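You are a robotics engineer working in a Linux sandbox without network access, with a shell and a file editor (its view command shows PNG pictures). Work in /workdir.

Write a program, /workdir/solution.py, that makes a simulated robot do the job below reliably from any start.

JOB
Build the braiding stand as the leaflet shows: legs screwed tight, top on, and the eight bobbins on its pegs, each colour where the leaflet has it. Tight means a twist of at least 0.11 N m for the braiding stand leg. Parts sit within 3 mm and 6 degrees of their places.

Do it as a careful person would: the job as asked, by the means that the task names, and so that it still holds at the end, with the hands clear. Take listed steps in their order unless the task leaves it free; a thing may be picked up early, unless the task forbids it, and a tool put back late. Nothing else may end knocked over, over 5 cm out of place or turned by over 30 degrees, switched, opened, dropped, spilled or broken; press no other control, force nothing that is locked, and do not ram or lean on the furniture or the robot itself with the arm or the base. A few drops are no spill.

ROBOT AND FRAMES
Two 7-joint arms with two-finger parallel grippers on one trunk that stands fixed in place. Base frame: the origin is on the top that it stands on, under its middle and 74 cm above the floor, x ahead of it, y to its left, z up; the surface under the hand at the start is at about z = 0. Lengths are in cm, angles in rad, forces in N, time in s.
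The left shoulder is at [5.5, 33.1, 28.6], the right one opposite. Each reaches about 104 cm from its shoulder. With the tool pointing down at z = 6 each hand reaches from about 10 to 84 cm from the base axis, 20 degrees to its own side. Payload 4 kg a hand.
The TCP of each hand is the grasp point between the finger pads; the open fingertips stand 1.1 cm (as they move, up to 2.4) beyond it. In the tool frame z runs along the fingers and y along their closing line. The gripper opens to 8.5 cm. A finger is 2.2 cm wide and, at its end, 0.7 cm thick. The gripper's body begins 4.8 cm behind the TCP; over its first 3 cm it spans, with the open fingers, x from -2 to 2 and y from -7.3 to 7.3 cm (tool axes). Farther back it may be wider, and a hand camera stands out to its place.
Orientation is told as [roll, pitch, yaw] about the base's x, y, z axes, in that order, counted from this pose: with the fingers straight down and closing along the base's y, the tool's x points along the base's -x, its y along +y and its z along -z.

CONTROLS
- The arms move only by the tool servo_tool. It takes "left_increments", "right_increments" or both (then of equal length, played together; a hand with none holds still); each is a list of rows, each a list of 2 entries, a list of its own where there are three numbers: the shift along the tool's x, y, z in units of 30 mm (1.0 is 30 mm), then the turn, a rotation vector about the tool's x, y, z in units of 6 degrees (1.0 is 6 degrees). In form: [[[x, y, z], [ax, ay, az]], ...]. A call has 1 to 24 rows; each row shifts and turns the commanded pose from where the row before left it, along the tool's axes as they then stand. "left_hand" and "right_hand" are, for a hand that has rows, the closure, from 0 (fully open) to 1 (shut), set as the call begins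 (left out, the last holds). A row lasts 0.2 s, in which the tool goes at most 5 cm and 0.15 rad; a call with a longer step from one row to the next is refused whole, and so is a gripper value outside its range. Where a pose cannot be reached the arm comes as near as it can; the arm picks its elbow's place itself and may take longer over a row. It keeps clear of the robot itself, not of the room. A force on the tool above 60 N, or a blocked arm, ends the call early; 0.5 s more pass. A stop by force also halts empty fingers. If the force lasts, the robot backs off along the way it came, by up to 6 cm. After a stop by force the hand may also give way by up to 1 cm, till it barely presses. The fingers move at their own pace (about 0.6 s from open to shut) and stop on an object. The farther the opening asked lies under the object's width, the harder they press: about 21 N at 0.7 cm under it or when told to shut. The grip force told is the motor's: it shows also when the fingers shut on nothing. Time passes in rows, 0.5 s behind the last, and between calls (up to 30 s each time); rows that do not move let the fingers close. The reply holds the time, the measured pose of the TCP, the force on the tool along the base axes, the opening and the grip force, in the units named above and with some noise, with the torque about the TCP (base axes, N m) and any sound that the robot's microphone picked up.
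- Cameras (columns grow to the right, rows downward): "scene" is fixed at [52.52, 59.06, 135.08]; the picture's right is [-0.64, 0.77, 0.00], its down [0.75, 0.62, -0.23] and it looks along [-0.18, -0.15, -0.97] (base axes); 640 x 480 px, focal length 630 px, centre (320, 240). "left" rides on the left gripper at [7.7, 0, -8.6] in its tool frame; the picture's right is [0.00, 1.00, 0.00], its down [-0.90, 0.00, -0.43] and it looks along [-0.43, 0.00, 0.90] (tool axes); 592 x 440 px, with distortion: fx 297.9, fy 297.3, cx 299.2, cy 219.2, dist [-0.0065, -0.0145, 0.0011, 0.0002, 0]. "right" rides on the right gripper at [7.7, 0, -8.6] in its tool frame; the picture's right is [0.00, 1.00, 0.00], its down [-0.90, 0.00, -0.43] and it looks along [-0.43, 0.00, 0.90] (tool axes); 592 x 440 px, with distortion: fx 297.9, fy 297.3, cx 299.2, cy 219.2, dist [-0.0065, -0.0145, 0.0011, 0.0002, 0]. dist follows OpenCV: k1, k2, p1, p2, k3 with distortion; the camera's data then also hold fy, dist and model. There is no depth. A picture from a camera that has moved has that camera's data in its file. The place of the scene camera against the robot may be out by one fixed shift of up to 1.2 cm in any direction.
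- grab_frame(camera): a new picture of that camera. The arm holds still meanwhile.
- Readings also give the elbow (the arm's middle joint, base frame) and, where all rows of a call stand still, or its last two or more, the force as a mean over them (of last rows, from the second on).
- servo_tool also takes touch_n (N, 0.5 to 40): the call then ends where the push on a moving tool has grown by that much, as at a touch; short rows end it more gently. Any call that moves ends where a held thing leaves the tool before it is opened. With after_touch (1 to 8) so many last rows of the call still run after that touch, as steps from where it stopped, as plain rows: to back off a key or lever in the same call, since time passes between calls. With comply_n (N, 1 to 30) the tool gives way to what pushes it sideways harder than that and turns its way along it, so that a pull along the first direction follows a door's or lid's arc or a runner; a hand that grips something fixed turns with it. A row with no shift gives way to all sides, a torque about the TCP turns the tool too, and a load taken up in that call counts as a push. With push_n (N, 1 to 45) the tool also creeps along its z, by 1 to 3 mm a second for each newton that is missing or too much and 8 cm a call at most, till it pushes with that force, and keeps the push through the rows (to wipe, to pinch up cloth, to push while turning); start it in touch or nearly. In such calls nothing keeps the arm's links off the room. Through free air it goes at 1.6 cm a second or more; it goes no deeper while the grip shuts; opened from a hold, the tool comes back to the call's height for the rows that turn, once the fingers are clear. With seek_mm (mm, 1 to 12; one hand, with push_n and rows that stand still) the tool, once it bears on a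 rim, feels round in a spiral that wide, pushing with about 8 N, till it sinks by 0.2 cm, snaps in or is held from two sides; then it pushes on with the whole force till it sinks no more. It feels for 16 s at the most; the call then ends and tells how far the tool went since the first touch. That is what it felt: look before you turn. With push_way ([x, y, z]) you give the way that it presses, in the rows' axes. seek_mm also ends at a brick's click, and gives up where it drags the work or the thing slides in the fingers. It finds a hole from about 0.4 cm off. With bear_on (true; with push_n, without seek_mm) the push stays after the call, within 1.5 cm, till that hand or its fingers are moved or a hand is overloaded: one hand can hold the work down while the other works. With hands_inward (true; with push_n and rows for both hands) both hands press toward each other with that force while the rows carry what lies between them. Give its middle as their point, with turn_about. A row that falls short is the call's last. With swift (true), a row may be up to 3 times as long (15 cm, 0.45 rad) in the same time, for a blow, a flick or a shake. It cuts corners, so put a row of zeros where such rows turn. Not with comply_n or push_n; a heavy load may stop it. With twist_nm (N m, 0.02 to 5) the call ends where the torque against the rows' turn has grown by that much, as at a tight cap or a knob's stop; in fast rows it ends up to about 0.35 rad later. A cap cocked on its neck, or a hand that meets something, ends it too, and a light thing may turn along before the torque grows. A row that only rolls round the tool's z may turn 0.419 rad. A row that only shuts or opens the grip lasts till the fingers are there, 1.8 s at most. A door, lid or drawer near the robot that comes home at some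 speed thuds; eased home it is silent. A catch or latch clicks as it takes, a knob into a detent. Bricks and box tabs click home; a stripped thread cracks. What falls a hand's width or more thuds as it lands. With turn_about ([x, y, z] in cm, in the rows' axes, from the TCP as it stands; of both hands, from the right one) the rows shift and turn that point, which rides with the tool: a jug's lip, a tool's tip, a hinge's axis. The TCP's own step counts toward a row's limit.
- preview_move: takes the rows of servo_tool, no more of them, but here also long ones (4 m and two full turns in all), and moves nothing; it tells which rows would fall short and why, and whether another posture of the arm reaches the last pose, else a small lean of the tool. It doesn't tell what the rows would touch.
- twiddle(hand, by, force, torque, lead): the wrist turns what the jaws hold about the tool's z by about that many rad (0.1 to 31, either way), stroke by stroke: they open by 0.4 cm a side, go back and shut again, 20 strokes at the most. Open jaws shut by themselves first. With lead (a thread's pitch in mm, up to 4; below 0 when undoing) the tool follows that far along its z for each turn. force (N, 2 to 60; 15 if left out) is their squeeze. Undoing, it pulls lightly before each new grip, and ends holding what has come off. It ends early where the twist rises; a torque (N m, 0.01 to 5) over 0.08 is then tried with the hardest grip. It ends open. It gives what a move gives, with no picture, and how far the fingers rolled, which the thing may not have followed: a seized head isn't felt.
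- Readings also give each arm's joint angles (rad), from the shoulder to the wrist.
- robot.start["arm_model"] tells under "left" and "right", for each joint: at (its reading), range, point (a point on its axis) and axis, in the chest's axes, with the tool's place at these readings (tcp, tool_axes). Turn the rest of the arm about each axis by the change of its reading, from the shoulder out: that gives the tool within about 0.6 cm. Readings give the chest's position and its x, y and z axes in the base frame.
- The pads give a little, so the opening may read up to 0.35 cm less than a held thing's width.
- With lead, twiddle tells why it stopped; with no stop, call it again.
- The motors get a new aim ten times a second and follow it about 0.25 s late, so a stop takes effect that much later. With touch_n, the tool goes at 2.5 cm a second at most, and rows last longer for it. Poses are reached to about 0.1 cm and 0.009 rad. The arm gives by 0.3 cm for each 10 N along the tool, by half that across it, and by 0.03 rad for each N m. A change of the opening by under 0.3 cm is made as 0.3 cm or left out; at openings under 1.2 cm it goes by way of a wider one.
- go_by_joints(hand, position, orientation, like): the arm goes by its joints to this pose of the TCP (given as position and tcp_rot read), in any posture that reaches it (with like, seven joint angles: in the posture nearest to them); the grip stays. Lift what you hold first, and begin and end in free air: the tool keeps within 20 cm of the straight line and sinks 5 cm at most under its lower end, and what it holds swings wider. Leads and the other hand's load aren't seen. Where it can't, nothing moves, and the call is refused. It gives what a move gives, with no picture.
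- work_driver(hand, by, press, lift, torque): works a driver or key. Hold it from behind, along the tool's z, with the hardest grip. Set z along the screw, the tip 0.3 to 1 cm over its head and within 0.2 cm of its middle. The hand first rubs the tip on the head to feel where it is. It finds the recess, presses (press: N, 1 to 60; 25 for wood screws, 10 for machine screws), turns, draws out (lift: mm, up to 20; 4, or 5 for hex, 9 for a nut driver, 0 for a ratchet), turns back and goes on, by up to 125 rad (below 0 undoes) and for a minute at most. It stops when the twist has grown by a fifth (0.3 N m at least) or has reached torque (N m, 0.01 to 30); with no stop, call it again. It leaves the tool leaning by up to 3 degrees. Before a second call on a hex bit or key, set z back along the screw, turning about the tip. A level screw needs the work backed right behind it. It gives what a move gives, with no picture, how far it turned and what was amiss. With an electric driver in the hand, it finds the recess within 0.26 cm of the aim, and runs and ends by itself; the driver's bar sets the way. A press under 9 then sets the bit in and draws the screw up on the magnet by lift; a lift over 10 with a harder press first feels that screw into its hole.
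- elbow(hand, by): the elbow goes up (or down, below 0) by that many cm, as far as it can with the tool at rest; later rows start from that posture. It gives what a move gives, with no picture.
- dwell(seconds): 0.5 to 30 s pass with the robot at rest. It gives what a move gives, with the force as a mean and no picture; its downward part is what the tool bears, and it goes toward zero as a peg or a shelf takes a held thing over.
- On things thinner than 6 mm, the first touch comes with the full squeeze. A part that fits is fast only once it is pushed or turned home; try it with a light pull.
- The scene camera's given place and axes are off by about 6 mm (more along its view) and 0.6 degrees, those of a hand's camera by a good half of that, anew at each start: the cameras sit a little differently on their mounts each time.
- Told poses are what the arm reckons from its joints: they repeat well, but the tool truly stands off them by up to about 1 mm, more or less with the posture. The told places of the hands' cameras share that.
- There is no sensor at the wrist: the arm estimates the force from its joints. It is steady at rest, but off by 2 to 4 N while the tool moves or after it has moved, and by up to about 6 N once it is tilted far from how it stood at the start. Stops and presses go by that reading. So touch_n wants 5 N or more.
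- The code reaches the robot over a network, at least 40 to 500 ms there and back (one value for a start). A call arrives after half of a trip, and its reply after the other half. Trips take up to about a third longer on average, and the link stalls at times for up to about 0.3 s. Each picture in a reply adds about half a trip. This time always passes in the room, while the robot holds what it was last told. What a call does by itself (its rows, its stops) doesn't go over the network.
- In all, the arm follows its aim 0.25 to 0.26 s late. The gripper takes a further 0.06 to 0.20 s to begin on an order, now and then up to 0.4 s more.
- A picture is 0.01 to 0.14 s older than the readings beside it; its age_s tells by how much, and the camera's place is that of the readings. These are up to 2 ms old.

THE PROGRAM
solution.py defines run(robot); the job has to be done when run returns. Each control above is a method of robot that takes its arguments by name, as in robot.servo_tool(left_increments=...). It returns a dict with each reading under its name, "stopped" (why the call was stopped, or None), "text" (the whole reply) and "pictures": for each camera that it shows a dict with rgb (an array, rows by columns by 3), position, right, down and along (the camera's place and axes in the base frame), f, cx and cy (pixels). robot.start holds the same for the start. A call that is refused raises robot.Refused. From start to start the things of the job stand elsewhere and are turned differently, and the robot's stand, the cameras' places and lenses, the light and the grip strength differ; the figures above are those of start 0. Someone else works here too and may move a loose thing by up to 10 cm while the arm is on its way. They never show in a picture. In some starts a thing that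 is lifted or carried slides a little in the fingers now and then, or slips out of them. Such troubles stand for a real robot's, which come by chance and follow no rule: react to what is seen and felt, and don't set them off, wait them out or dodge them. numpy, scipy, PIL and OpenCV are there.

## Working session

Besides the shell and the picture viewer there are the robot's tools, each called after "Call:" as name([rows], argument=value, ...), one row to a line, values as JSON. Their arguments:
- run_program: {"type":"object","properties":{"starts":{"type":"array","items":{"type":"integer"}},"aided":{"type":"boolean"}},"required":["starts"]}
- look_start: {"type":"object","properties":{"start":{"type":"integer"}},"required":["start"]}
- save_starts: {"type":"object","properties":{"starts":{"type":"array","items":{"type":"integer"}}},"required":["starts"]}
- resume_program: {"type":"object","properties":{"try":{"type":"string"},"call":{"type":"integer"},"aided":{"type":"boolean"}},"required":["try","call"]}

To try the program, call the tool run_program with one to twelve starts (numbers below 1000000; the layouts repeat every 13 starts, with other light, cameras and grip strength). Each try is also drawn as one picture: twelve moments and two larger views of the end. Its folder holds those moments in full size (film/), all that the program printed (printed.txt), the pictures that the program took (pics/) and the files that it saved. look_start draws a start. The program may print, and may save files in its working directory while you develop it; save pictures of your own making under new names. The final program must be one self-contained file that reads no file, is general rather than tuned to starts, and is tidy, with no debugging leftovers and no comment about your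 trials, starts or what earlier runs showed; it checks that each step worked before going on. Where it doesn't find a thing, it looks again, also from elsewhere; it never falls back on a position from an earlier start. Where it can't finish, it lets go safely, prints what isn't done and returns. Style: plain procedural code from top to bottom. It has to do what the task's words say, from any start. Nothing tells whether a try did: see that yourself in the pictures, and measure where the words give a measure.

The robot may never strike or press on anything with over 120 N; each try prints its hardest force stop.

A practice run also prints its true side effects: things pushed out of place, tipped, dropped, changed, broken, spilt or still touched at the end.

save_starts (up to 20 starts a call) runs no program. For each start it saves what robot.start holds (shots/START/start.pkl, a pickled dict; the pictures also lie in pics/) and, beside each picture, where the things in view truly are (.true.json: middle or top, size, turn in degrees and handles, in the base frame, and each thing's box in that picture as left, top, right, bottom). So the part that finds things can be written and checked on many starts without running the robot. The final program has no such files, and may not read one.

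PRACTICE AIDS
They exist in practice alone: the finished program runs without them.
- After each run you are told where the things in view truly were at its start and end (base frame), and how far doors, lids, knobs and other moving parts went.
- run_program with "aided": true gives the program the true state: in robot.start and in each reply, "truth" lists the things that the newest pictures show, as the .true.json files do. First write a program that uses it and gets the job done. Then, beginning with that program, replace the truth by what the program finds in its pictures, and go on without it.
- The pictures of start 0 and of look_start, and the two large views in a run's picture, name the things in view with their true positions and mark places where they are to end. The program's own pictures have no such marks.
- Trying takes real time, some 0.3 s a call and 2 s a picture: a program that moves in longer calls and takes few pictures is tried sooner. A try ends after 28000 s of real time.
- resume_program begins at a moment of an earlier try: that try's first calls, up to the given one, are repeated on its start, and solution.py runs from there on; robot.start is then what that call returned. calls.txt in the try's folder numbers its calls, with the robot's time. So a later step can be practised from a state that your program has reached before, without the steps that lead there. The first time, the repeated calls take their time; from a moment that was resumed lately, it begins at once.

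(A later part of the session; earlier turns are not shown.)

```bash
cd /workdir; cat src/b_plan.py src/c_move.py
```

```text
# ---------------------------------------------------------------- geometry

def wrap(angle, period=2 * np.pi):
    return (angle + period / 2) % period - period / 2


def heading(angle):
    angle = np.asarray(angle, float)
    return np.stack([np.cos(angle), np.sin(angle), 0 * angle], -1)


def turn(vector):
    return Rotation.from_rotvec(vector).as_matrix()


def turn_between(a, b):
    """The rotation vector that takes axes a to axes b, in a's frame."""
    return Rotation.from_matrix(a.T @ b).as_rotvec()


def axes_of(stance):
    stance = np.asarray(stance, float)
    side, tilt = heading(stance[..., 3]), stance[..., 4, None]
    x = side * np.cos(tilt) - UP * np.sin(tilt)
    z = -side * np.sin(tilt) - UP * np.cos(tilt)
    return np.stack([x, np.cross(z, x), z], -1)


def stances_at(points, azimuths, tilts, offset=(0, 0, 0)):
    """The stances that put the tool-frame point `offset` on one of the points, with each azimuth and tilt."""
    stances = np.array([(*point, azimuth, tilt) for point in np.atleast_2d(points)
                        for tilt in np.atleast_1d(tilts) for azimuth in np.atleast_1d(azimuths)], float)
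    stances[:, :3] -= axes_of(stances) @ offset
    return stances


def raised(stance, by):
    return stance + [0, 0, by, 0, 0]


def bearing_of(way):
    return np.arctan2(way[..., 1], way[..., 0])


def patch(centre, radius, step):
    """A level grid of places within `radius` of the centre."""
    steps = np.arange(-int(radius / step), int(radius / step) + 1) * step
    return centre + np.array([(x, y, 0) for x in steps for y in steps if np.hypot(x, y) <= radius])


# ---------------------------------------------------------------- what is where

def supposing(state, **changes):
    """A copy of the job or of a thing, with these changes."""
    return SimpleNamespace(**{**vars(state), **changes})


def loose(job, part):
    return [thing for thing in job.loose if thing.part is part]


def without(job, thing):
    return supposing(job, loose=[other for other in job.loose if other is not thing])


def stands(thing):
    return thing.axes[2, 2] > 0.995


def middle(thing):
    return thing.place + (thing.part.low + thing.part.high) / 2 * thing.axes[:, 2]


def turned_over(thing):
    return supposing(thing, place=2 * middle(thing) - thing.place, axes=thing.axes * [1, -1, -1])


def balls_of(thing):
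    balls = thing.part.balls
    return np.column_stack([thing.place + balls[:, :3] @ thing.axes.T, balls[:, 3]])


def posts_of(thing):
    x, y, z = thing.place
    if stands(thing):
        return [(x, y, thing.part.radius, z + thing.part.low, z + thing.part.high)]
    return [(x, y, radius, z - radius, z + radius) for x, y, z, radius in balls_of(thing)]


def seats(job, part):
    """The places of a part on the foot."""
    return job.foot.place + part.seats @ job.foot.axes.T


def built_in(job):
    """The parts that sit on their seats, as things."""
    return [SimpleNamespace(part=part, place=place, axes=job.foot.axes) for part in (LEG, BOBBIN, TOP)
            for k, place in enumerate(seats(job, part)) if (part.name, k) in job.built]


def obstacles(job):
    """Everything known to stand on the table, as posts."""
    x, y, z = job.shoulder
    posts = [(x, y, 5.7, 0, 75), (x, y, 7.3, z - 7, z + 9), (-2, 0, 7.5, 0, 100)]
    if job.foot:
        posts.append((*job.foot.place[:2], FOOT_R, 0, FOOT_H))
        posts += [(x, y, PEG_R, z, PEG_TOP) for k, (x, y, z) in enumerate(seats(job, BOBBIN))
                  if ("bobbin", k) not in job.built]
        posts += [post for thing in built_in(job) for post in posts_of(thing)]
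    posts += [(x, y, 3.7, 0, RACK_H) for x, y, _ in job.rack]
    return np.array(posts + [post for thing in job.loose for post in posts_of(thing)])


# ---------------------------------------------------------------- planning

def joints_for(job, stances, flipped):
    """Joint angles of the left arm, elbow up and wrist plain or flipped, and the slack to their limits."""
    stances = np.atleast_2d(stances)
    axes = axes_of(stances)
    wrist = stances[:, :3] - WRIST * axes[:, :, 2] - job.shoulder
    bearing = bearing_of(wrist)
    span = np.linalg.norm(wrist, axis=1)
    bend = np.arccos(np.clip((span ** 2 - UPPER_ARM ** 2 - FOREARM ** 2) / (2 * UPPER_ARM * FOREARM), -1, 1))
    lean = np.arccos(wrist[:, 2] / span) - np.arctan2(FOREARM * np.sin(bend), UPPER_ARM + FOREARM * np.cos(bend))
    forearm = Rotation.from_euler("ZY", np.stack([bearing, lean + bend], 1)).as_matrix()
    hand = forearm.transpose(0, 2, 1) @ axes
    sign = -1 if flipped else 1
    twist = np.arctan2(sign * hand[:, 1, 2], sign * hand[:, 0, 2])
    flex = np.arccos(np.clip(hand[:, 2, 2], -1, 1))
    roll = np.arctan2(-sign * hand[:, 2, 1], sign * hand[:, 2, 0])
    slack = np.min([2.49 - bend, bend - 0.3, 1.97 - flex, flex - 0.2, 2.9 - abs(twist), 2.9 - abs(roll),
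                    2.4 - abs(bearing), (np.hypot(wrist[:, 0], wrist[:, 1]) - 11) / 20], axis=0)
    return np.stack([-bearing, lean, 0 * lean, bend, twist, sign * flex, roll], 1), slack


def unwound(stance, joints):
    """The same stance, with the whole turns of its azimuth as the arm makes them at these joint angles."""
    near = joints[2] - joints[0] - joints[4] - joints[6]
    return np.array([*stance[:3], near + wrap(stance[3] - near), stance[4]])


def fingertip(opening):
    return np.interp(opening, [3.5, 5, 6.5, 8.5], [2.4, 2.25, 1.9, 1.1])


def hand_balls(opening):
    """The hand as balls in the tool frame."""
    half, tip = opening / 2, fingertip(opening)
    elbow = np.array([np.interp(opening, [0, 3.5, 8.5], [5.1, 5.8, 6.1]), np.interp(opening, [0, 3.5, 8.5], [-6.4, -7, -8.5])])
    balls = [(5, 0, -11.3, 1), (5.9, 0, -15, 2.3), (0, 0, -31, 5.5)] + [(0, 0, z, 3.9) for z in np.arange(-12.5, -28, -3)]
    for s in (-1, 1):
        for x in (-0.7, 0.7):
            balls += [(x, s * (half + 0.35), tip - z, 0.4) for z in (0.4, 1.4)]
            balls += [(x, s * (half + 0.9), tip - z, 0.45) for z in (1.0, 1.8, 2.6, 3.4)]
        balls += [(0, s * (half + 0.75), tip - z, 0.6) for z in (1.2, 2.4)]
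        for y, z in np.linspace([half + 1.7, tip - 4.7], elbow, 5):
            balls.append((0, s * y, z, 1.2 if z > -4 else 0.95))
        for y, z in np.linspace([half + 1.0, tip - 4.5], [1.3, -7.6], 4):
            balls += [(x, s * y, z, 0.8) for x in (-1.2, 1.2)]
        balls += [(0, s * 3.8, -8.2, 1.6), (0, s, -6.6, 1.9), (0, s * 2, -8.6, 2), (s * 2.2, 0, -11.2, 1.8),
                  (-4.3, s * 0.8, -9, 1.5), (-4.3, s * 0.8, -11, 1.5), (8, s * 0.7, -9.6, 1.9), (5.9, s * 2.4, -15, 2.3)]
    return np.array(balls)


def clearance(stances, balls, posts):
    """The narrowest gap between the balls and the posts, the table or the leaflet behind the arm."""
    stances = np.atleast_2d(stances)
    at = (stances[:, None, :3] + balls[:, :3] @ axes_of(stances).transpose(0, 2, 1)).astype(np.float32)
    gap = np.minimum(at[..., 2], 0.94 * at[..., 0] + 0.33 * np.minimum(at[..., 2], 34))
    for x, y, radius, bottom, top in posts.astype(np.float32):
        out = np.hypot(at[..., 0] - x, at[..., 1] - y) - radius
        over = np.maximum(at[..., 2] - top, bottom - at[..., 2])
        gap = np.minimum(gap, np.minimum(np.maximum(out, over), 0) + np.hypot(out.clip(0), over.clip(0)))
    return (gap - balls[:, 3]).min(1)


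def distance(a, b):
    return np.linalg.norm((a - b) * [1, 1, 1, 12, 20], axis=-1)


def find_route(job, start, goal, balls):
    """The shortest chain of stances from start to goal that keeps clear and in reach."""
    posts = obstacles(job)
    ends = np.array([start, goal])
    end_gap, end_slack = clearance(ends, balls, posts), joints_for(job, ends, job.flipped)[1]

    def good(stances):
        away = distance(stances[:, None], ends)
        gap = np.minimum(1.4, (end_gap - 0.2 + 0.1 * (away - 3).clip(0)).min(1))
        slack = np.minimum(0, (end_slack - 0.02 + 0.004 * away).min(1))
        return (clearance(stances, balls, posts) >= gap) & (joints_for(job, stances, job.flipped)[1] >= slack)

    def open_way(a, b):
        stances = np.linspace(a, b, int(distance(a, b) / 1.2) + 3)
        return abs(np.diff(joints_for(job, stances, job.flipped)[0], axis=0)).max() < 0.6 and good(stances).all()

    if open_way(start, goal):
        return [start, goal]
    random = np.random.default_rng(len(posts))
    back = axes_of(ends)[:, :, 2]
    near = [end + [*(way * [-b, -b, 0] + UP * u), 0, 0] for end, way in zip(ends, back)
            for b in (0, 3, 6, 10) for u in (0, 3, 7, 12, 18) if b or u]
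    for count, spread in ((300, 1.0), (700, 1.3), (1100, 1.8)):
        share = random.random((12 * count, 1)) * 1.2 - 0.1
        mixed = start + share.clip(0, 1) * (goal - start)
        mixed[::2, :3] += WRIST * (axes_of(mixed)[:, :, 2] - back[0] - share * (back[1] - back[0]))[::2]
        mixed += random.normal(size=mixed.shape) * [7, 7, 0, 0.3, 0.1] * spread * random.random(share.shape) ** 0.5
        mixed[:, 2] += 16 * spread * random.random(len(mixed)) ** 3
        nodes = np.vstack([near, mixed[joints_for(job, mixed, job.flipped)[1] > 0][:4 * count]])
        nodes = np.vstack([ends, nodes[good(nodes)][:count]])
        length = distance(nodes[:, None], nodes)
        cost = length * (1 + length / 12) * (1 + (nodes[:, None, 2] + nodes[:, 2]) / 40) * (length < 16)
        tried = set()
        for _ in range(count):
            before = dijkstra(csr_matrix(cost), indices=1, return_predecessors=True)[1]
            if before[0] < 0:
                break
            chain = [0]
            while chain[-1] != 1:
                chain.append(before[chain[-1]])
            steps = set(zip(chain, chain[1:]))
            blocked = [(a, b) for a, b in steps - tried if not open_way(nodes[a], nodes[b])]
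            tried |= steps
            for a, b in blocked:
                cost[a, b] = cost[b, a] = 0
            if not blocked:
                route = [0]
                while route[-1] < len(chain) - 1:
                    route.append(next(k for k in range(len(chain) - 1, route[-1], -1)
                                      if k == route[-1] + 1 or open_way(nodes[chain[route[-1]]], nodes[chain[k]])))
                return [nodes[chain[k]] for k in route]
    raise Trouble("there is no clear way for the hand")


def room_at(job, stances, opening, lift, flipped):
    """The room that the hand has at each stance and up to `lift` above it, less where the arm can hardly reach."""
    slack = np.min([joints_for(job, raised(stances, by), flipped)[1] for by in (0, lift)], axis=0)
    room, near = np.full(len(stances), -5.0), slack > -0.03
    if near.any():
        balls, posts = hand_balls(opening), obstacles(job)
        gaps = [clearance(raised(stances[near], by), balls, posts) for by in (0, lift / 2, lift)]
        room[near] = np.min([*gaps, 0.3 + np.maximum(15 * slack[near].clip(max=0), -1) + 5 * slack[near]], axis=0)
    return room


def needs_flip(job, stances, flipped):
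    """Whether the wrist has to be flipped or wound back on the way to each stance."""
    twist = joints_for(job, stances, flipped)[0][:, 4]
    return (flipped != job.flipped) | (flipped & (twist * job.reading["left_joint angles"][4] < 0))


def choose(job, stances, part, bonus, flip_cost=0.0, postures=(False, True)):
    """The best of these stances for the hand: its score (-99 if none has room), itself and the wrist's posture.

    Several lists of stances stand for moves, from the first list through the others."""
    moves, options = stances.reshape(-1, *stances.shape[-2:]), []
    for flipped in postures:
        room = np.min([room_at(job, some, part.opening, part.lift, flipped) for some in moves], axis=0)
        twists = np.array([joints_for(job, some, flipped)[0][:, [4, 6]] for some in moves])
        scores = room.clip(max=0.8) + bonus - flip_cost * needs_flip(job, moves[0], flipped)
        scores[(room < -0.15) | (np.ptp(twists, axis=0).max(1) > 2)] = -99
        options.append((scores.max(), moves[0, scores.argmax()], flipped))
    print("choose", [(round(o[0], 2), o[1].round(2).tolist(), o[2]) for o in options])  # dev
    return max(options, key=lambda option: option[0])


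def gate(job, flipped):
    """A stance high in front of the arm, where the wrist is nearly straight and can be flipped."""
    return stances_at(job.shoulder + [29, 3, 25], 0.1, -1.38 if flipped else -0.52, (0, 0, -WRIST))[0]
# ---------------------------------------------------------------- moving

def tool_pose(job, hand="left"):
    reading = job.reading
    axes = Rotation.from_euler("xyz", reading[hand + "_tcp_rot"]).as_matrix() @ DOWN_POSE
    return np.array(reading[hand + "_position"], float), axes


def stance_now(job):
    place, axes = tool_pose(job)
    azimuth = np.arctan2(axes[0, 1], -axes[1, 1])
    tilt = np.arctan2(-axes[:, 2] @ heading(azimuth), -axes[2, 2])
    return unwound([*place, azimuth, tilt], job.reading["left_joint angles"])


def way_to(job, stance):
    """A stance as the goal of a move, in the wrist's present posture."""
    return unwound(stance, joints_for(job, stance, job.flipped)[0][0])


def pose_of(stance):
    return np.array(stance[:3], float), axes_of(stance)


def rows_through(poses):
    return [[(a.T @ (q - p) / 3).tolist(), (turn_between(a, b) / np.radians(6)).tolist()]
            for (p, a), (q, b) in zip(poses, poses[1:])]


def send(job, rows, hand="left", **options):
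    """Play the rows; tell whether they ran to their end."""
    for first in range(0, len(rows), 24):
        job.reading = job.robot.servo_tool(**{hand + "_increments": rows[first:first + 24]}, **options)
        if job.reading["stopped"] or "out of reach" in job.reading["text"]:
            return False
    return True


def glide(job, place, axes, step=2.5, rest=0, hand="left", **options):
    """Go straight to a pose."""
    start, start_axes = tool_pose(job, hand)
    vector = turn_between(start_axes, axes)
    count = int(max(np.linalg.norm(place - start) / step, np.linalg.norm(vector) / 0.13)) + 1
    poses = [(start + t * (place - start), start_axes @ turn(t * vector)) for t in np.linspace(0, 1, count + 1)]
    return send(job, rows_through(poses) + [STILL] * rest, hand, **options)


def settle(job, place, axes, points=((0, 0, 0),), within=0.06):
    """Nudge the tool until these tool-frame points are where the pose puts them."""
    for _ in range(3):
        now, now_axes = tool_pose(job)
        if np.linalg.norm(now - place + np.array(points) @ (now_axes - axes).T, axis=1).max() < within:
            return
        glide(job, place, axes, step=1.0, rest=1)


def set_opening(job, opening):
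    send(job, [STILL], left_hand=float(np.clip(1 - opening / FULL_OPENING, 0, 1)))


def load(job):
    """The held thing in the base frame."""
    place, axes = tool_pose(job)
    return supposing(job.held, place=place + axes @ job.held.place, axes=axes @ job.held.axes)


def in_hand(job, thing):
    """A thing in the tool frame."""
    place, axes = tool_pose(job)
    return supposing(thing, place=axes.T @ (thing.place - place), axes=axes.T @ thing.axes)


def hand_and_load(job):
    balls = hand_balls(job.reading["left_opening"])
    return np.vstack([balls, balls_of(job.held)]) if job.held else balls


def shift(job, way, step=1.5, **options):
    """Move the tool straight without turning it."""
    place, axes = tool_pose(job)
    return glide(job, place + way, axes, step, **options)


def follow(job, route):
    """Move along a route, the slower the less room there is."""
    balls, posts = hand_and_load(job), obstacles(job)
    poses = [tool_pose(job)]
    for a, b in zip(route, route[1:]):
        stances = np.linspace(a, b, int(distance(a, b) / 0.8) + 2)
        step = np.clip(1.2 * clearance(stances, balls, posts), 1.0, 3.0 if job.held else 4.2)
        change = abs(stances[1] - stances[0])
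        rows = np.maximum(np.linalg.norm(change[:3]) / step, np.hypot(*change[3:]) / (0.11 if job.held else 0.135))
        clock = np.cumsum(rows) - rows[0]
        shares = np.interp(np.linspace(0, clock[-1], int(clock[-1]) + 2), clock, np.linspace(0, 1, len(clock)))
        poses += [pose_of(a + share * (b - a)) for share in [*shares[1:], 1]]
    return send(job, rows_through(poses))


def go_by_joints(job, stance, flipped):
    angles = Rotation.from_matrix(axes_of(stance) @ DOWN_POSE).as_euler("xyz")
    job.reading = job.robot.go_by_joints(hand="left", position=stance[:3].tolist(), orientation=angles.tolist(),
                                         like=joints_for(job, stance, flipped)[0][0].tolist())
    job.flipped = flipped


def go_round(job, goal):
    if not follow(job, find_route(job, stance_now(job), way_to(job, goal), hand_and_load(job))):
        raise Trouble("the arm stopped on its way: " + str(job.reading["stopped"] or "out of reach"))


def travel(job, goal, flipped=False):
    """Bring the hand to a stance by a clear way, flipping the wrist where needed."""
    if needs_flip(job, goal, flipped)[0]:
        go_round(job, gate(job, job.flipped))
        go_by_joints(job, gate(job, flipped), flipped)
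    go_round(job, goal)
```

```bash
cd /workdir; cat src/f_steps.py
```

```text
# ---------------------------------------------------------------- getting ready

def outward(job, place):
    return bearing_of(place - job.shoulder)


def park_right_hand(job):
    place, axes = tool_pose(job, "right")
    for goal in ([*place[:2], max(place[2], 36)], [35, -30, 42]):
        if not glide(job, np.array(goal, float), axes, step=4, hand="right"):
            raise Trouble("the right hand cannot get out of the way")


def survey(job, aside=0.0):
    """Look over the table from above, and from more places if something is missing."""
    views = []
    set_opening(job, FULL_OPENING)
    for degrees, away, height in LOOKOUTS:
        bearing = np.radians(degrees) + aside
        travel(job, np.array([*(job.shoulder + away * heading(bearing))[:2], height, bearing, 0]))
        views.append(look(job))
        if len(views) in (4, 6, 8):
            missing = take_stock(job, views)
            if missing is None:
                return views
    raise Trouble("cannot find a " + missing)


def get_bearings(job):
    """Find all parts, then put the camera right with close views of the foot."""
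    views = survey(job)
    job.tray = [bobbin.place for bobbin in loose(job, BOBBIN)]
    for side, tilt, back in ((-1.2, 0.0, 14), (0, 0.35, 15), (1.2, 0.0, 14)):
        stances = stances_at(job.foot.place + FOOT_H * UP, outward(job, job.foot.place) + side, tilt, (-3, 0, back))
        if room_at(job, stances, FULL_OPENING, 0, False)[0] > 0.3:
            travel(job, stances[0])
            views.append(look(job))
    calibrate(job, views)


def read_leaflet(job):
    for stance in READING_STANCES:
        travel(job, np.array(stance))
        plan = read_plan(look(job))
        if plan:
            job.plan = plan
            return
    raise Trouble("the leaflet cannot be read")


def roomy_place(job):
    """Where the foot should stand, a little farther from the arm if need be, for the hand to get at its rear pegs."""
    others = [thing for thing in job.loose if thing.part is not LEG]

    def worth(way):
        then = supposing(job, foot=supposing(job.foot, place=job.foot.place + way), loose=others,
                         built={("leg", hole) for hole in HOLE_ORDER})
        room = min(peg_room(then, peg_stances(then, peg, BOBBIN_TILTS[1:5])).max() for peg in (3, 4))
        apart = [[np.linalg.norm((thing.place - foot.place)[:2]) for thing in others] for foot in (job.foot, then.foot)]
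        wanted = [FOOT_R + (8.3 if thing.part is TOP else 5) for thing in others]
        crowding = (np.minimum(wanted, apart[0]) - apart[1]).max(initial=0)
        return min(room, 0.6) - 0.03 * np.linalg.norm(way) - 0.2 * crowding

    ways = [length * job.foot.axes @ heading(side) for length in (0, 2, 3.5) for side in (np.pi / 8, -np.pi / 8)]
    return job.foot.place + max(ways, key=worth)


def draw_foot(job, goal):
    """Slide the foot to this place by the peg that points there."""
    way = goal - job.foot.place
    print("pull", way.round(2))  # dev
    if np.linalg.norm(way) < 1:
        return
    peg = (seats(job, BOBBIN) @ way).argmax()
    set_opening(job, 3)
    travel(job, np.array([*seats(job, BOBBIN)[peg, :2], PEG_TOP + 4.7, bearing_of(way), 0]))
    see_foot(job)
    reach(job, np.array([*seats(job, BOBBIN)[peg, :2], PEG_TOP + 0.7, bearing_of(way), 0]))
    set_opening(job, 0)
    shift(job, way, step=0.6, rest=1)
    set_opening(job, 3)
    shift(job, 6 * UP, step=2.5)
    job.foot.place = goal - 0.4 * way / np.linalg.norm(way)
    see_foot(job, 0.2)


# ---------------------------------------------------------------- picking and placing

def see_foot(job, turns=0.07):
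    """Measure the foot anew from where the hand is, and the load too."""
    view = look(job)
    if job.held and not fit_load(job, view):
        raise Trouble(f"the {job.held.part.name} is not in the fingers as it was")
    foot = fit_foot(job, [view], job.foot, turns, 10, 0.3)
    job.foot = foot or find_foot(job, [view]) or job.foot
    if foot is None:
        raise Trouble("the foot is not where it was")
    return view


def reach(job, stance):
    """Go the last, short way to a grip."""
    if not glide(job, *pose_of(stance), step=1.3):
        raise Trouble("something is in the way of the fingers")
    settle(job, *pose_of(stance), within=0.08)


def holding(job):
    return job.held is not None and job.reading["left_opening"] > job.held.part.width - 0.5


def grips_across(thing, point, tilts, offset):
    """The stances that grip a round thing across at this point, so that it is upright at one of these tilts."""
    axis = thing.axes[:, 2]
    stances = stances_at(point, ALL_ROUND if stands(thing) else bearing_of(axis) + np.array([0, np.pi]), tilts)
    stances[:, 4] += np.arctan2(heading(stances[:, 3]) @ axis, axis[2]) * (not stands(thing))
    stances[:, :3] -= axes_of(stances) @ offset
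    return stances


def upright_tilt(job):
    """The tilt of the tool at which its load is upright."""
    return np.arctan2(-job.held.axes[0, 2], -job.held.axes[2, 2])


def take(job, thing, stance, flipped):
    """Grip a loose thing at this stance, put right by a close look, and lift it."""
    part, rest = thing.part, without(job, thing)
    set_opening(job, part.opening)
    travel(job, raised(stance, part.lift), flipped)
    seen = fit_thing(job, [look(job)], thing, patch(thing.place, 0.8, 0.12), thing.axes, obstacles(rest))
    if seen.found < 0.36:
        raise Trouble(f"the {part.name} is not where it was")
    change = seen.axes @ thing.axes.T
    place = seen.place + change @ (stance[:3] - thing.place)
    stance = np.array([*place, stance[3] + turn_between(UPRIGHT, change)[2], stance[4]])
    settle(job, *pose_of(raised(stance, part.lift)), within=0.2)
    reach(job, stance)
    job.loose = rest.loose
    set_opening(job, part.width - 0.8)
    if abs(job.reading["left_opening"] - part.width) > 0.5:
        raise Trouble(f"the fingers did not close on the {part.name}")
    job.held = supposing(in_hand(job, seen), home=seen, home_stance=stance, home_flipped=flipped)
    if not (shift(job, part.lift * UP) and holding(job)):
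        raise Trouble(f"the {part.name} did not come up with the hand")


def release(job, opening, lift):
    job.held = None
    set_opening(job, opening)
    shift(job, lift * UP, step=1.3)


def set_down(job, stance, flipped):
    """Lower the load at this stance till it touches, and let it go."""
    part = job.held.part
    travel(job, raised(stance, part.lift), flipped)
    settle(job, *pose_of(raised(stance, part.lift)))
    shift(job, -(part.lift + 0.6) * UP, step=0.5, touch_n=9)
    release(job, part.opening, part.lift)


def put_back(job):
    """Set the load down where it was taken from."""
    stance = stances_at(job.held.home.place, *job.held.home_stance[3:], job.held.place)[0]
    set_down(job, stance, job.held.home_flipped)


def line_up(job, spot):
    """Measure foot and load anew, and bring the load's lower end upright to this spot in the foot's frame."""
    see_foot(job)
    thing = load(job)
    fix = np.cross(thing.axes[:, 2], UP) * (0.5 if thing.part is BOBBIN else 1)
    if thing.part is TOP:
        fix = fix + wrap(bearing_of(job.foot.axes[:, 0]) - bearing_of(thing.axes[:, 0]), np.pi / 2) * UP
    end, axes = job.held.place + thing.part.low * job.held.axes[:, 2], turn(fix) @ tool_pose(job)[1]
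    settle(job, job.foot.place + job.foot.axes @ spot - axes @ end, axes, [end], within=0.04)


def insert(job, seat, mouth, depth, enough, force):
    """Lower the load onto its seat, by `depth` from the height of the `mouth`; `enough` of that shows that it is in."""
    part = job.held.part
    spot = part.seats[seat] * [1, 1, 0] + mouth * UP
    line_up(job, spot + 0.7 * UP)
    for miss in range(6):
        line_up(job, spot + 0.5 * UP + 0.12 * (miss > 1) * heading(1.7 * miss))
        shift(job, -(depth + 0.7) * UP, step=0.4, touch_n=force)
        if not holding(job):
            raise Trouble(f"the {part.name} slipped out")
        sunk = mouth - load(job).place[2] - part.low
        print("sunk", round(sunk, 2), "of", depth, job.reading["left_contact_force"], bool(job.reading["stopped"]))  # dev
        if sunk > enough:
            return
        shift(job, (sunk + 0.8) * UP, step=0.6)
    raise Trouble(f"the {part.name} does not go in")


def check_seat(job, part, seat, colour, turns=0.07):
    """Look whether a part that was let go sits where it belongs, and note it as built in if it does."""
    job.built.discard((part.name, seat))
    then = supposing(job, built=job.built | {(part.name, seat)})
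    view = see_foot(then, turns)
    job.foot = then.foot
    place = seats(job, part)[seat]
    seen = fit(job, [view], part.shape, place, job.foot.axes, part.sitting, obstacles(job), (8, 4, 3, 2))
    shown = tint([view], supposing(seen, part=part, colour=colour), seen.place[None], seen.axes[None], obstacles(job))[0]
    print("seat", part.name, round(seen.found, 2), round(seen.sight), round(shown, 2), (seen.place - place).round(2), np.degrees(seen.axes[:2, 2]).round(1))  # dev
    if seen.found < 0.3 or shown < 0.35 or np.linalg.norm(seen.place - place) > part.within:
        raise Trouble(f"the {part.name} does not sit where it belongs")
    job.built = then.built


# ---------------------------------------------------------------- the legs

def leg_grip(job, leg):
    """The best grip on a leg just under its shoulder; a fallen one is taken aslant from that end."""
    point = leg.place - LEG_GRIP * leg.axes[:, 2]
    if stands(leg):
        stances = grips_across(leg, point, np.radians([0, 5, 10, 15, 20]), (0, 0, 0))
        roll = joints_for(job, stances, False)[0][:, 6]
        return choose(without(job, leg), stances, LEG, 0.03 * point[0] - 0.2 * abs(roll) - 1.5 * stances[:, 4], 9)
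    tilts = np.radians([22, 26, 30, 34, -42, -48, -54, -60, -66])
    stances = grips_across(leg, point + 0.35 * UP, tilts, (0, 0, 1.45))
    return choose(without(job, leg), stances, LEG, 9 - np.repeat(abs(tilts), 2))


def pick_leg(job):
    options = [(*leg_grip(job, leg), leg) for leg in loose(job, LEG)]
    score, stance, flipped, leg = max(options, key=lambda option: option[0], default=(-99, None, None, None))
    if score < -20:
        raise Trouble("the hand cannot get at a leg")
    if stands(leg) and shift(job, max(30 - tool_pose(job)[0][2], 0) * UP, step=4):
        go_by_joints(job, raised(stance, 11.5), flipped)
    take(job, leg, stance, flipped)


def start_leg(job, hole):
    """Set the held leg into its insert and turn it in far enough to stand."""
    seat = seats(job, LEG)[hole]
    azimuths = outward(job, seat) + 0.5 + wrap(ALL_ROUND)
    sweep = [stances_at(seat, azimuths - by, upright_tilt(job), job.held.place) for by in (0, 0.5, 1)]
    score, stance, flipped = choose(job, np.array(sweep), LEG, -0.3 * abs(wrap(ALL_ROUND)), 2)
    if score < -20:
        raise Trouble("the hand cannot get the leg to its insert")
    travel(job, raised(stance, 5), flipped)
    insert(job, hole, FOOT_H, STUD - THREAD, 0.4, 6)
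    (tool, axes), place = tool_pose(job), load(job).place
    poses = [(place + turn(-by * UP) @ (tool - place) - 0.03 * by * UP, turn(-by * UP) @ axes) for by in np.linspace(0, 1, 9)]
    send(job, rows_through(poses))
    job.held = None
    job.built.add(("leg", hole))
    set_opening(job, 3.4)


def tighten_leg(job, hole):
    """Turn a standing leg in from above till it takes the twist, rolling the wrist back after each go."""
    seat = seats(job, LEG)[hole]
    stance = np.array([*seat[:2], SEAT - 1.1, outward(job, seat), 0])
    if job.flipped or distance(stance_now(job), way_to(job, stance)) > 16:
        set_opening(job, LEG.opening)
        shift(job, 5 * UP)
        travel(job, raised(stance, 7))
    reach(job, stance)
    for _ in range(5):
        job.reading = job.robot.twiddle(hand="left", by=22, torque=TWIST, force=25, lead=10 * PITCH)
        print("twiddle", job.reading["text"].split("\n")[-3:], job.reading["left_position"], job.reading["left_joint angles"])  # dev
        tight = "torque asked for" in str(job.reading["stopped"])
        set_opening(job, 3.4)
        follow(job, [stance_now(job), way_to(job, stance)])
        if tight:
            break
    shift(job, 7 * UP, step=2.5)
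    check_seat(job, LEG, hole, "wood", 0.35)
    if not tight:
        raise Trouble("the leg is not tight yet")


def mount_leg(job, hole):
    if ("leg", hole) not in job.built:
        if job.held is None:
            pick_leg(job)
        start_leg(job, hole)
    tighten_leg(job, hole)


# ---------------------------------------------------------------- the bobbins

def peg_stances(job, peg, tilts):
    return stances_at(seats(job, BOBBIN)[peg] + BOBBIN_GRIP * UP, ALL_ROUND, tilts, PINCH)


def peg_room(job, stances):
    return room_at(job, stances, 4.2, 4, True)


def merits(job, stances, room):
    """How good these stances for a bobbin are, and their joint angles."""
    joints, slack = joints_for(job, stances, True)
    return np.interp(room, [-0.5, 0, 0.2, 0.5, 0.9], [-50, -3, -1, 0, 0.5]) + slack.clip(max=0.3), joints


def plan_bobbin(job, bobbin, peg, flip_cost=0.0):
    """The best stance to take a standing bobbin such that the same tilt gets it onto this peg, and its score."""
    ends = peg_stances(job, peg, BOBBIN_TILTS)
    starts = grips_across(bobbin, bobbin.place + BOBBIN_GRIP * UP, BOBBIN_TILTS, PINCH)
    if not stands(bobbin):
        return -99, None
    end_merit, end_joints = merits(job, ends, peg_room(without(job, bobbin), ends))
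    start_merit, start_joints = merits(job, starts, room_at(without(job, bobbin), starts, BOBBIN.opening, 4, True))
    end_merit = 1.5 * end_merit - 0.3 * abs(ends[:, 4] + 0.75) - flip_cost * needs_flip(job, ends, True)
    scores = end_merit[:, None] + start_merit - 0.05 * abs(end_joints[:, None] - start_joints).sum(2)
    scores -= 100 * (ends[:, 4, None] != starts[:, 4]) + 3 * (end_joints[:, 4, None] * start_joints[:, 4] < 0)
    return scores.max(), starts[scores.max(0).argmax()]


def stray_grip(job, bobbin):
    """Any grip on a bobbin that lies or stands awkwardly: across it if possible, else by its ends."""
    point, tilts = middle(bobbin) + 0.4 * UP, np.radians(np.arange(-82, 21, 6))
    by_ends = stances_at(point, bearing_of(bobbin.axes[:, 2]) + np.array([-1, 1]) * np.pi / 2, [-0.6, -0.3, 0, 0.3], PINCH)
    options = [(*choose(without(job, bobbin), by_ends, BOBBIN, -3), bobbin)]
    for thing in (bobbin, turned_over(bobbin)):
        stances = grips_across(thing, point, tilts, PINCH)
        bonus = -abs(np.repeat(tilts, len(stances) // len(tilts)) + 0.8)
        options.append((*choose(without(job, bobbin), stances, BOBBIN, bonus), thing))
    return max(options, key=lambda option: option[0])


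def pick_bobbin(job, peg):
    """Take a bobbin of this peg's colour: a stray one first, else the one that leaves the easier task for later."""
    pair = [bobbin for bobbin in loose(job, BOBBIN) if bobbin.colour == job.plan[peg]]
    later = [k for k in PEG_ORDER if job.plan[k] == job.plan[peg] and k != peg and ("bobbin", k) not in job.built]
    options = []
    for bobbin in pair:
        score, stance = plan_bobbin(job, bobbin, peg, 0.3)
        flipped, thing = True, bobbin
        if score < -10:
            score, stance, flipped, thing = stray_grip(job, bobbin)
            score -= 4
        outlook = sum(max(plan_bobbin(job, other, k)[0], -8) for other in pair if other is not bobbin for k in later)
        stray = not stands(bobbin) or bobbin.place[2] > 1.2
        options.append((score + outlook + 20 * stray, stance, flipped, bobbin, thing))
    score, stance, flipped, bobbin, thing = max(options, key=lambda option: option[0])
    print("plan", peg, bobbin.colour, round(score, 2), stance.round(2), flipped)  # dev
    if score < -40:
        raise Trouble("the hand cannot get at the bobbin")
    job.loose = [*without(job, bobbin).loose, thing]
    take(job, thing, stance, flipped)


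def set_aside(job):
    """Set the held bobbin down on a free place of the tray, as nearly upright as the hand can."""
    free = [place + 1.9 * UP for place in job.tray
            if all(np.linalg.norm((place - middle(thing))[:2]) > 4.5 for thing in job.loose)]
    leans = np.radians([0, 9, 18])
    stances = stances_at(free or job.held.home.place, ALL_ROUND, np.clip(upright_tilt(job) + leans, -1.2, 0.3), middle(job.held))
    score, stance, flipped = choose(job, stances, BOBBIN, -3 * abs(stances[:, 4] - upright_tilt(job)), 3)
    if score < -20:
        raise Trouble("there is no place to set the bobbin down")
    set_down(job, stance, flipped)


def mount_bobbin(job, peg):
    if ("bobbin", peg) in job.built:
        return
    if job.held is None:
        pick_bobbin(job, peg)
    stances = stances_at(seats(job, BOBBIN)[peg], ALL_ROUND, upright_tilt(job), job.held.place)
    merit, joints = merits(job, stances, peg_room(job, stances))
    if merit.max() < -10 or abs(job.held.axes[1, 2]) > 0.3 or not -1.2 < upright_tilt(job) < 0.3:
        set_aside(job)
        raise Trouble("the bobbin needs another grip")
    merit = 1.5 * merit - 0.3 * needs_flip(job, stances, True) - 0.05 * abs(joints - job.reading["left_joint angles"]).sum(1)
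    print("peg", peg, stances[merit.argmax()].round(2), peg_room(job, stances)[merit.argmax()].round(2))  # dev
    travel(job, raised(stances[merit.argmax()], 4), True)
    insert(job, peg, PEG_TOP, PEG_TOP - FOOT_H, 1.2, 9)
    release(job, 4.2, 4.5)
    check_seat(job, BOBBIN, peg, job.plan[peg])


# ---------------------------------------------------------------- the top

def pick_top(job):
    """Take the top by its wall, with one finger in the middle hole and the closing line level."""
    top = loose(job, TOP)[0]
    normal, stances, bonus = top.axes[:, 2], [], []
    for angle in np.radians(np.arange(0, 360, 5)):
        spoke = top.axes @ heading(angle)
        for azimuth in bearing_of(spoke) + np.array([-1, 1]) * np.pi / 2:
            if abs(spoke[2]) < 0.04:
                stances.append([*(top.place + TOP_GRIP * spoke + TOP_GRIP_Z * normal), azimuth, np.arcsin(normal @ heading(azimuth))])
                bonus.append(-abs(wrap(angle, np.pi / 2)) - 5 * abs(spoke[2]))
    roll = joints_for(job, np.array(stances), False)[0][:, 6]
    score, stance, flipped = choose(without(job, top), np.array(stances), TOP, bonus - 0.15 * abs(roll), postures=[False])
    if score < -20:
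        raise Trouble("the hand cannot get at the top")
    take(job, top, stance, flipped)


def mount_top(job, seat):
    if ("top", seat) in job.built:
        return
    if job.held is None:
        pick_top(job)
    azimuths = bearing_of(job.foot.axes[:, 0]) + bearing_of(job.held.axes[:, 0]) + np.arange(4) * np.pi / 2
    stances = stances_at(seats(job, TOP)[seat] + 3.8 * UP, azimuths, upright_tilt(job), job.held.place)
    joints, slack = joints_for(job, stances, False)
    stance = stances[(5 * slack.clip(max=0.3) - 0.15 * abs(joints[:, 6])).argmax()]
    rise = np.array([stance_now(job)] * 2)
    rise[1, 2] = max(rise[1, 2], stance[2])
    if room_at(job, np.linspace(*rise, 9), TOP.width, 0, job.flipped).min() > 0:
        go_round(job, rise[1])
    travel(job, stance)
    insert(job, seat, SEAT + TENON, TENON, 1.2, 12)
    release(job, TOP.opening, 8)
    check_seat(job, TOP, seat, "wood")


# ---------------------------------------------------------------- the job

def regroup(job, troubles):
    """After a step went wrong: get clear, put a troublesome load back, and see how things stand now."""
    if not holding(job):
        job.held = None
        set_opening(job, job.reading["left_opening"] + 1.2)
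    shift(job, 3 * UP)
    if troubles > 3 and shift(job, max(36 - tool_pose(job)[0][2], 0) * UP, step=3):
        go_by_joints(job, gate(job, job.flipped), job.flipped)
    if job.held and troubles > 2:
        put_back(job)
    if not job.held:
        survey(job, 0.13 * np.sin(2.4 * (troubles - 1)))


def attempt(job, step, *details):
    """Do a step, and try again if it goes wrong."""
    for troubles in range(TRIES):
        try:
            print("==", step.__name__, details, job.reading["t"], flush=True)  # dev
            if troubles:
                regroup(job, troubles)
            return step(job, *details)
        except (Trouble, job.robot.Refused) as trouble:
            print(f"Trouble in {step.__name__}: {trouble}")
    raise Trouble(step.__name__ + " keeps failing")


def withdraw(job):
    """Put back what is still held and take the hand away from the work."""
    if holding(job):
        put_back(job)
    travel(job, np.array([*(job.shoulder[:2] + [22, 20]), 38, 0.7, 0]))


def run(robot):
    first_joint, second_joint = robot.start["arm_model"]["left"]["point"][:2]
    job = SimpleNamespace(
        robot=robot, reading=robot.start, flipped=False, held=None, grey=None, mount=np.zeros(6),
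        shoulder=np.add(robot.start["chest position"], [*first_joint[:2], second_joint[2]]),
        plan=[None] * 8, foot=None, loose=[], built=set(), rack=[], tray=[])
    to_do = [(mount_leg, hole) for hole in HOLE_ORDER] + [(mount_bobbin, peg) for peg in PEG_ORDER] + [(mount_top, 0)]
    try:
        park_right_hand(job)
        attempt(job, get_bearings)
        attempt(job, read_leaflet)
        attempt(job, draw_foot, roomy_place(job))
        while to_do:
            attempt(job, *to_do[0])
            to_do.pop(0)
        print("The braiding stand is built.")
    except (Trouble, robot.Refused) as trouble:
        print(f"Gave up, since {trouble}. Not done:", ", ".join(f"{step.__name__} {seat}" for step, seat in to_do))
    try:
        withdraw(job)
    except (Trouble, robot.Refused) as trouble:
        print("The hand could not be withdrawn:", trouble)
```

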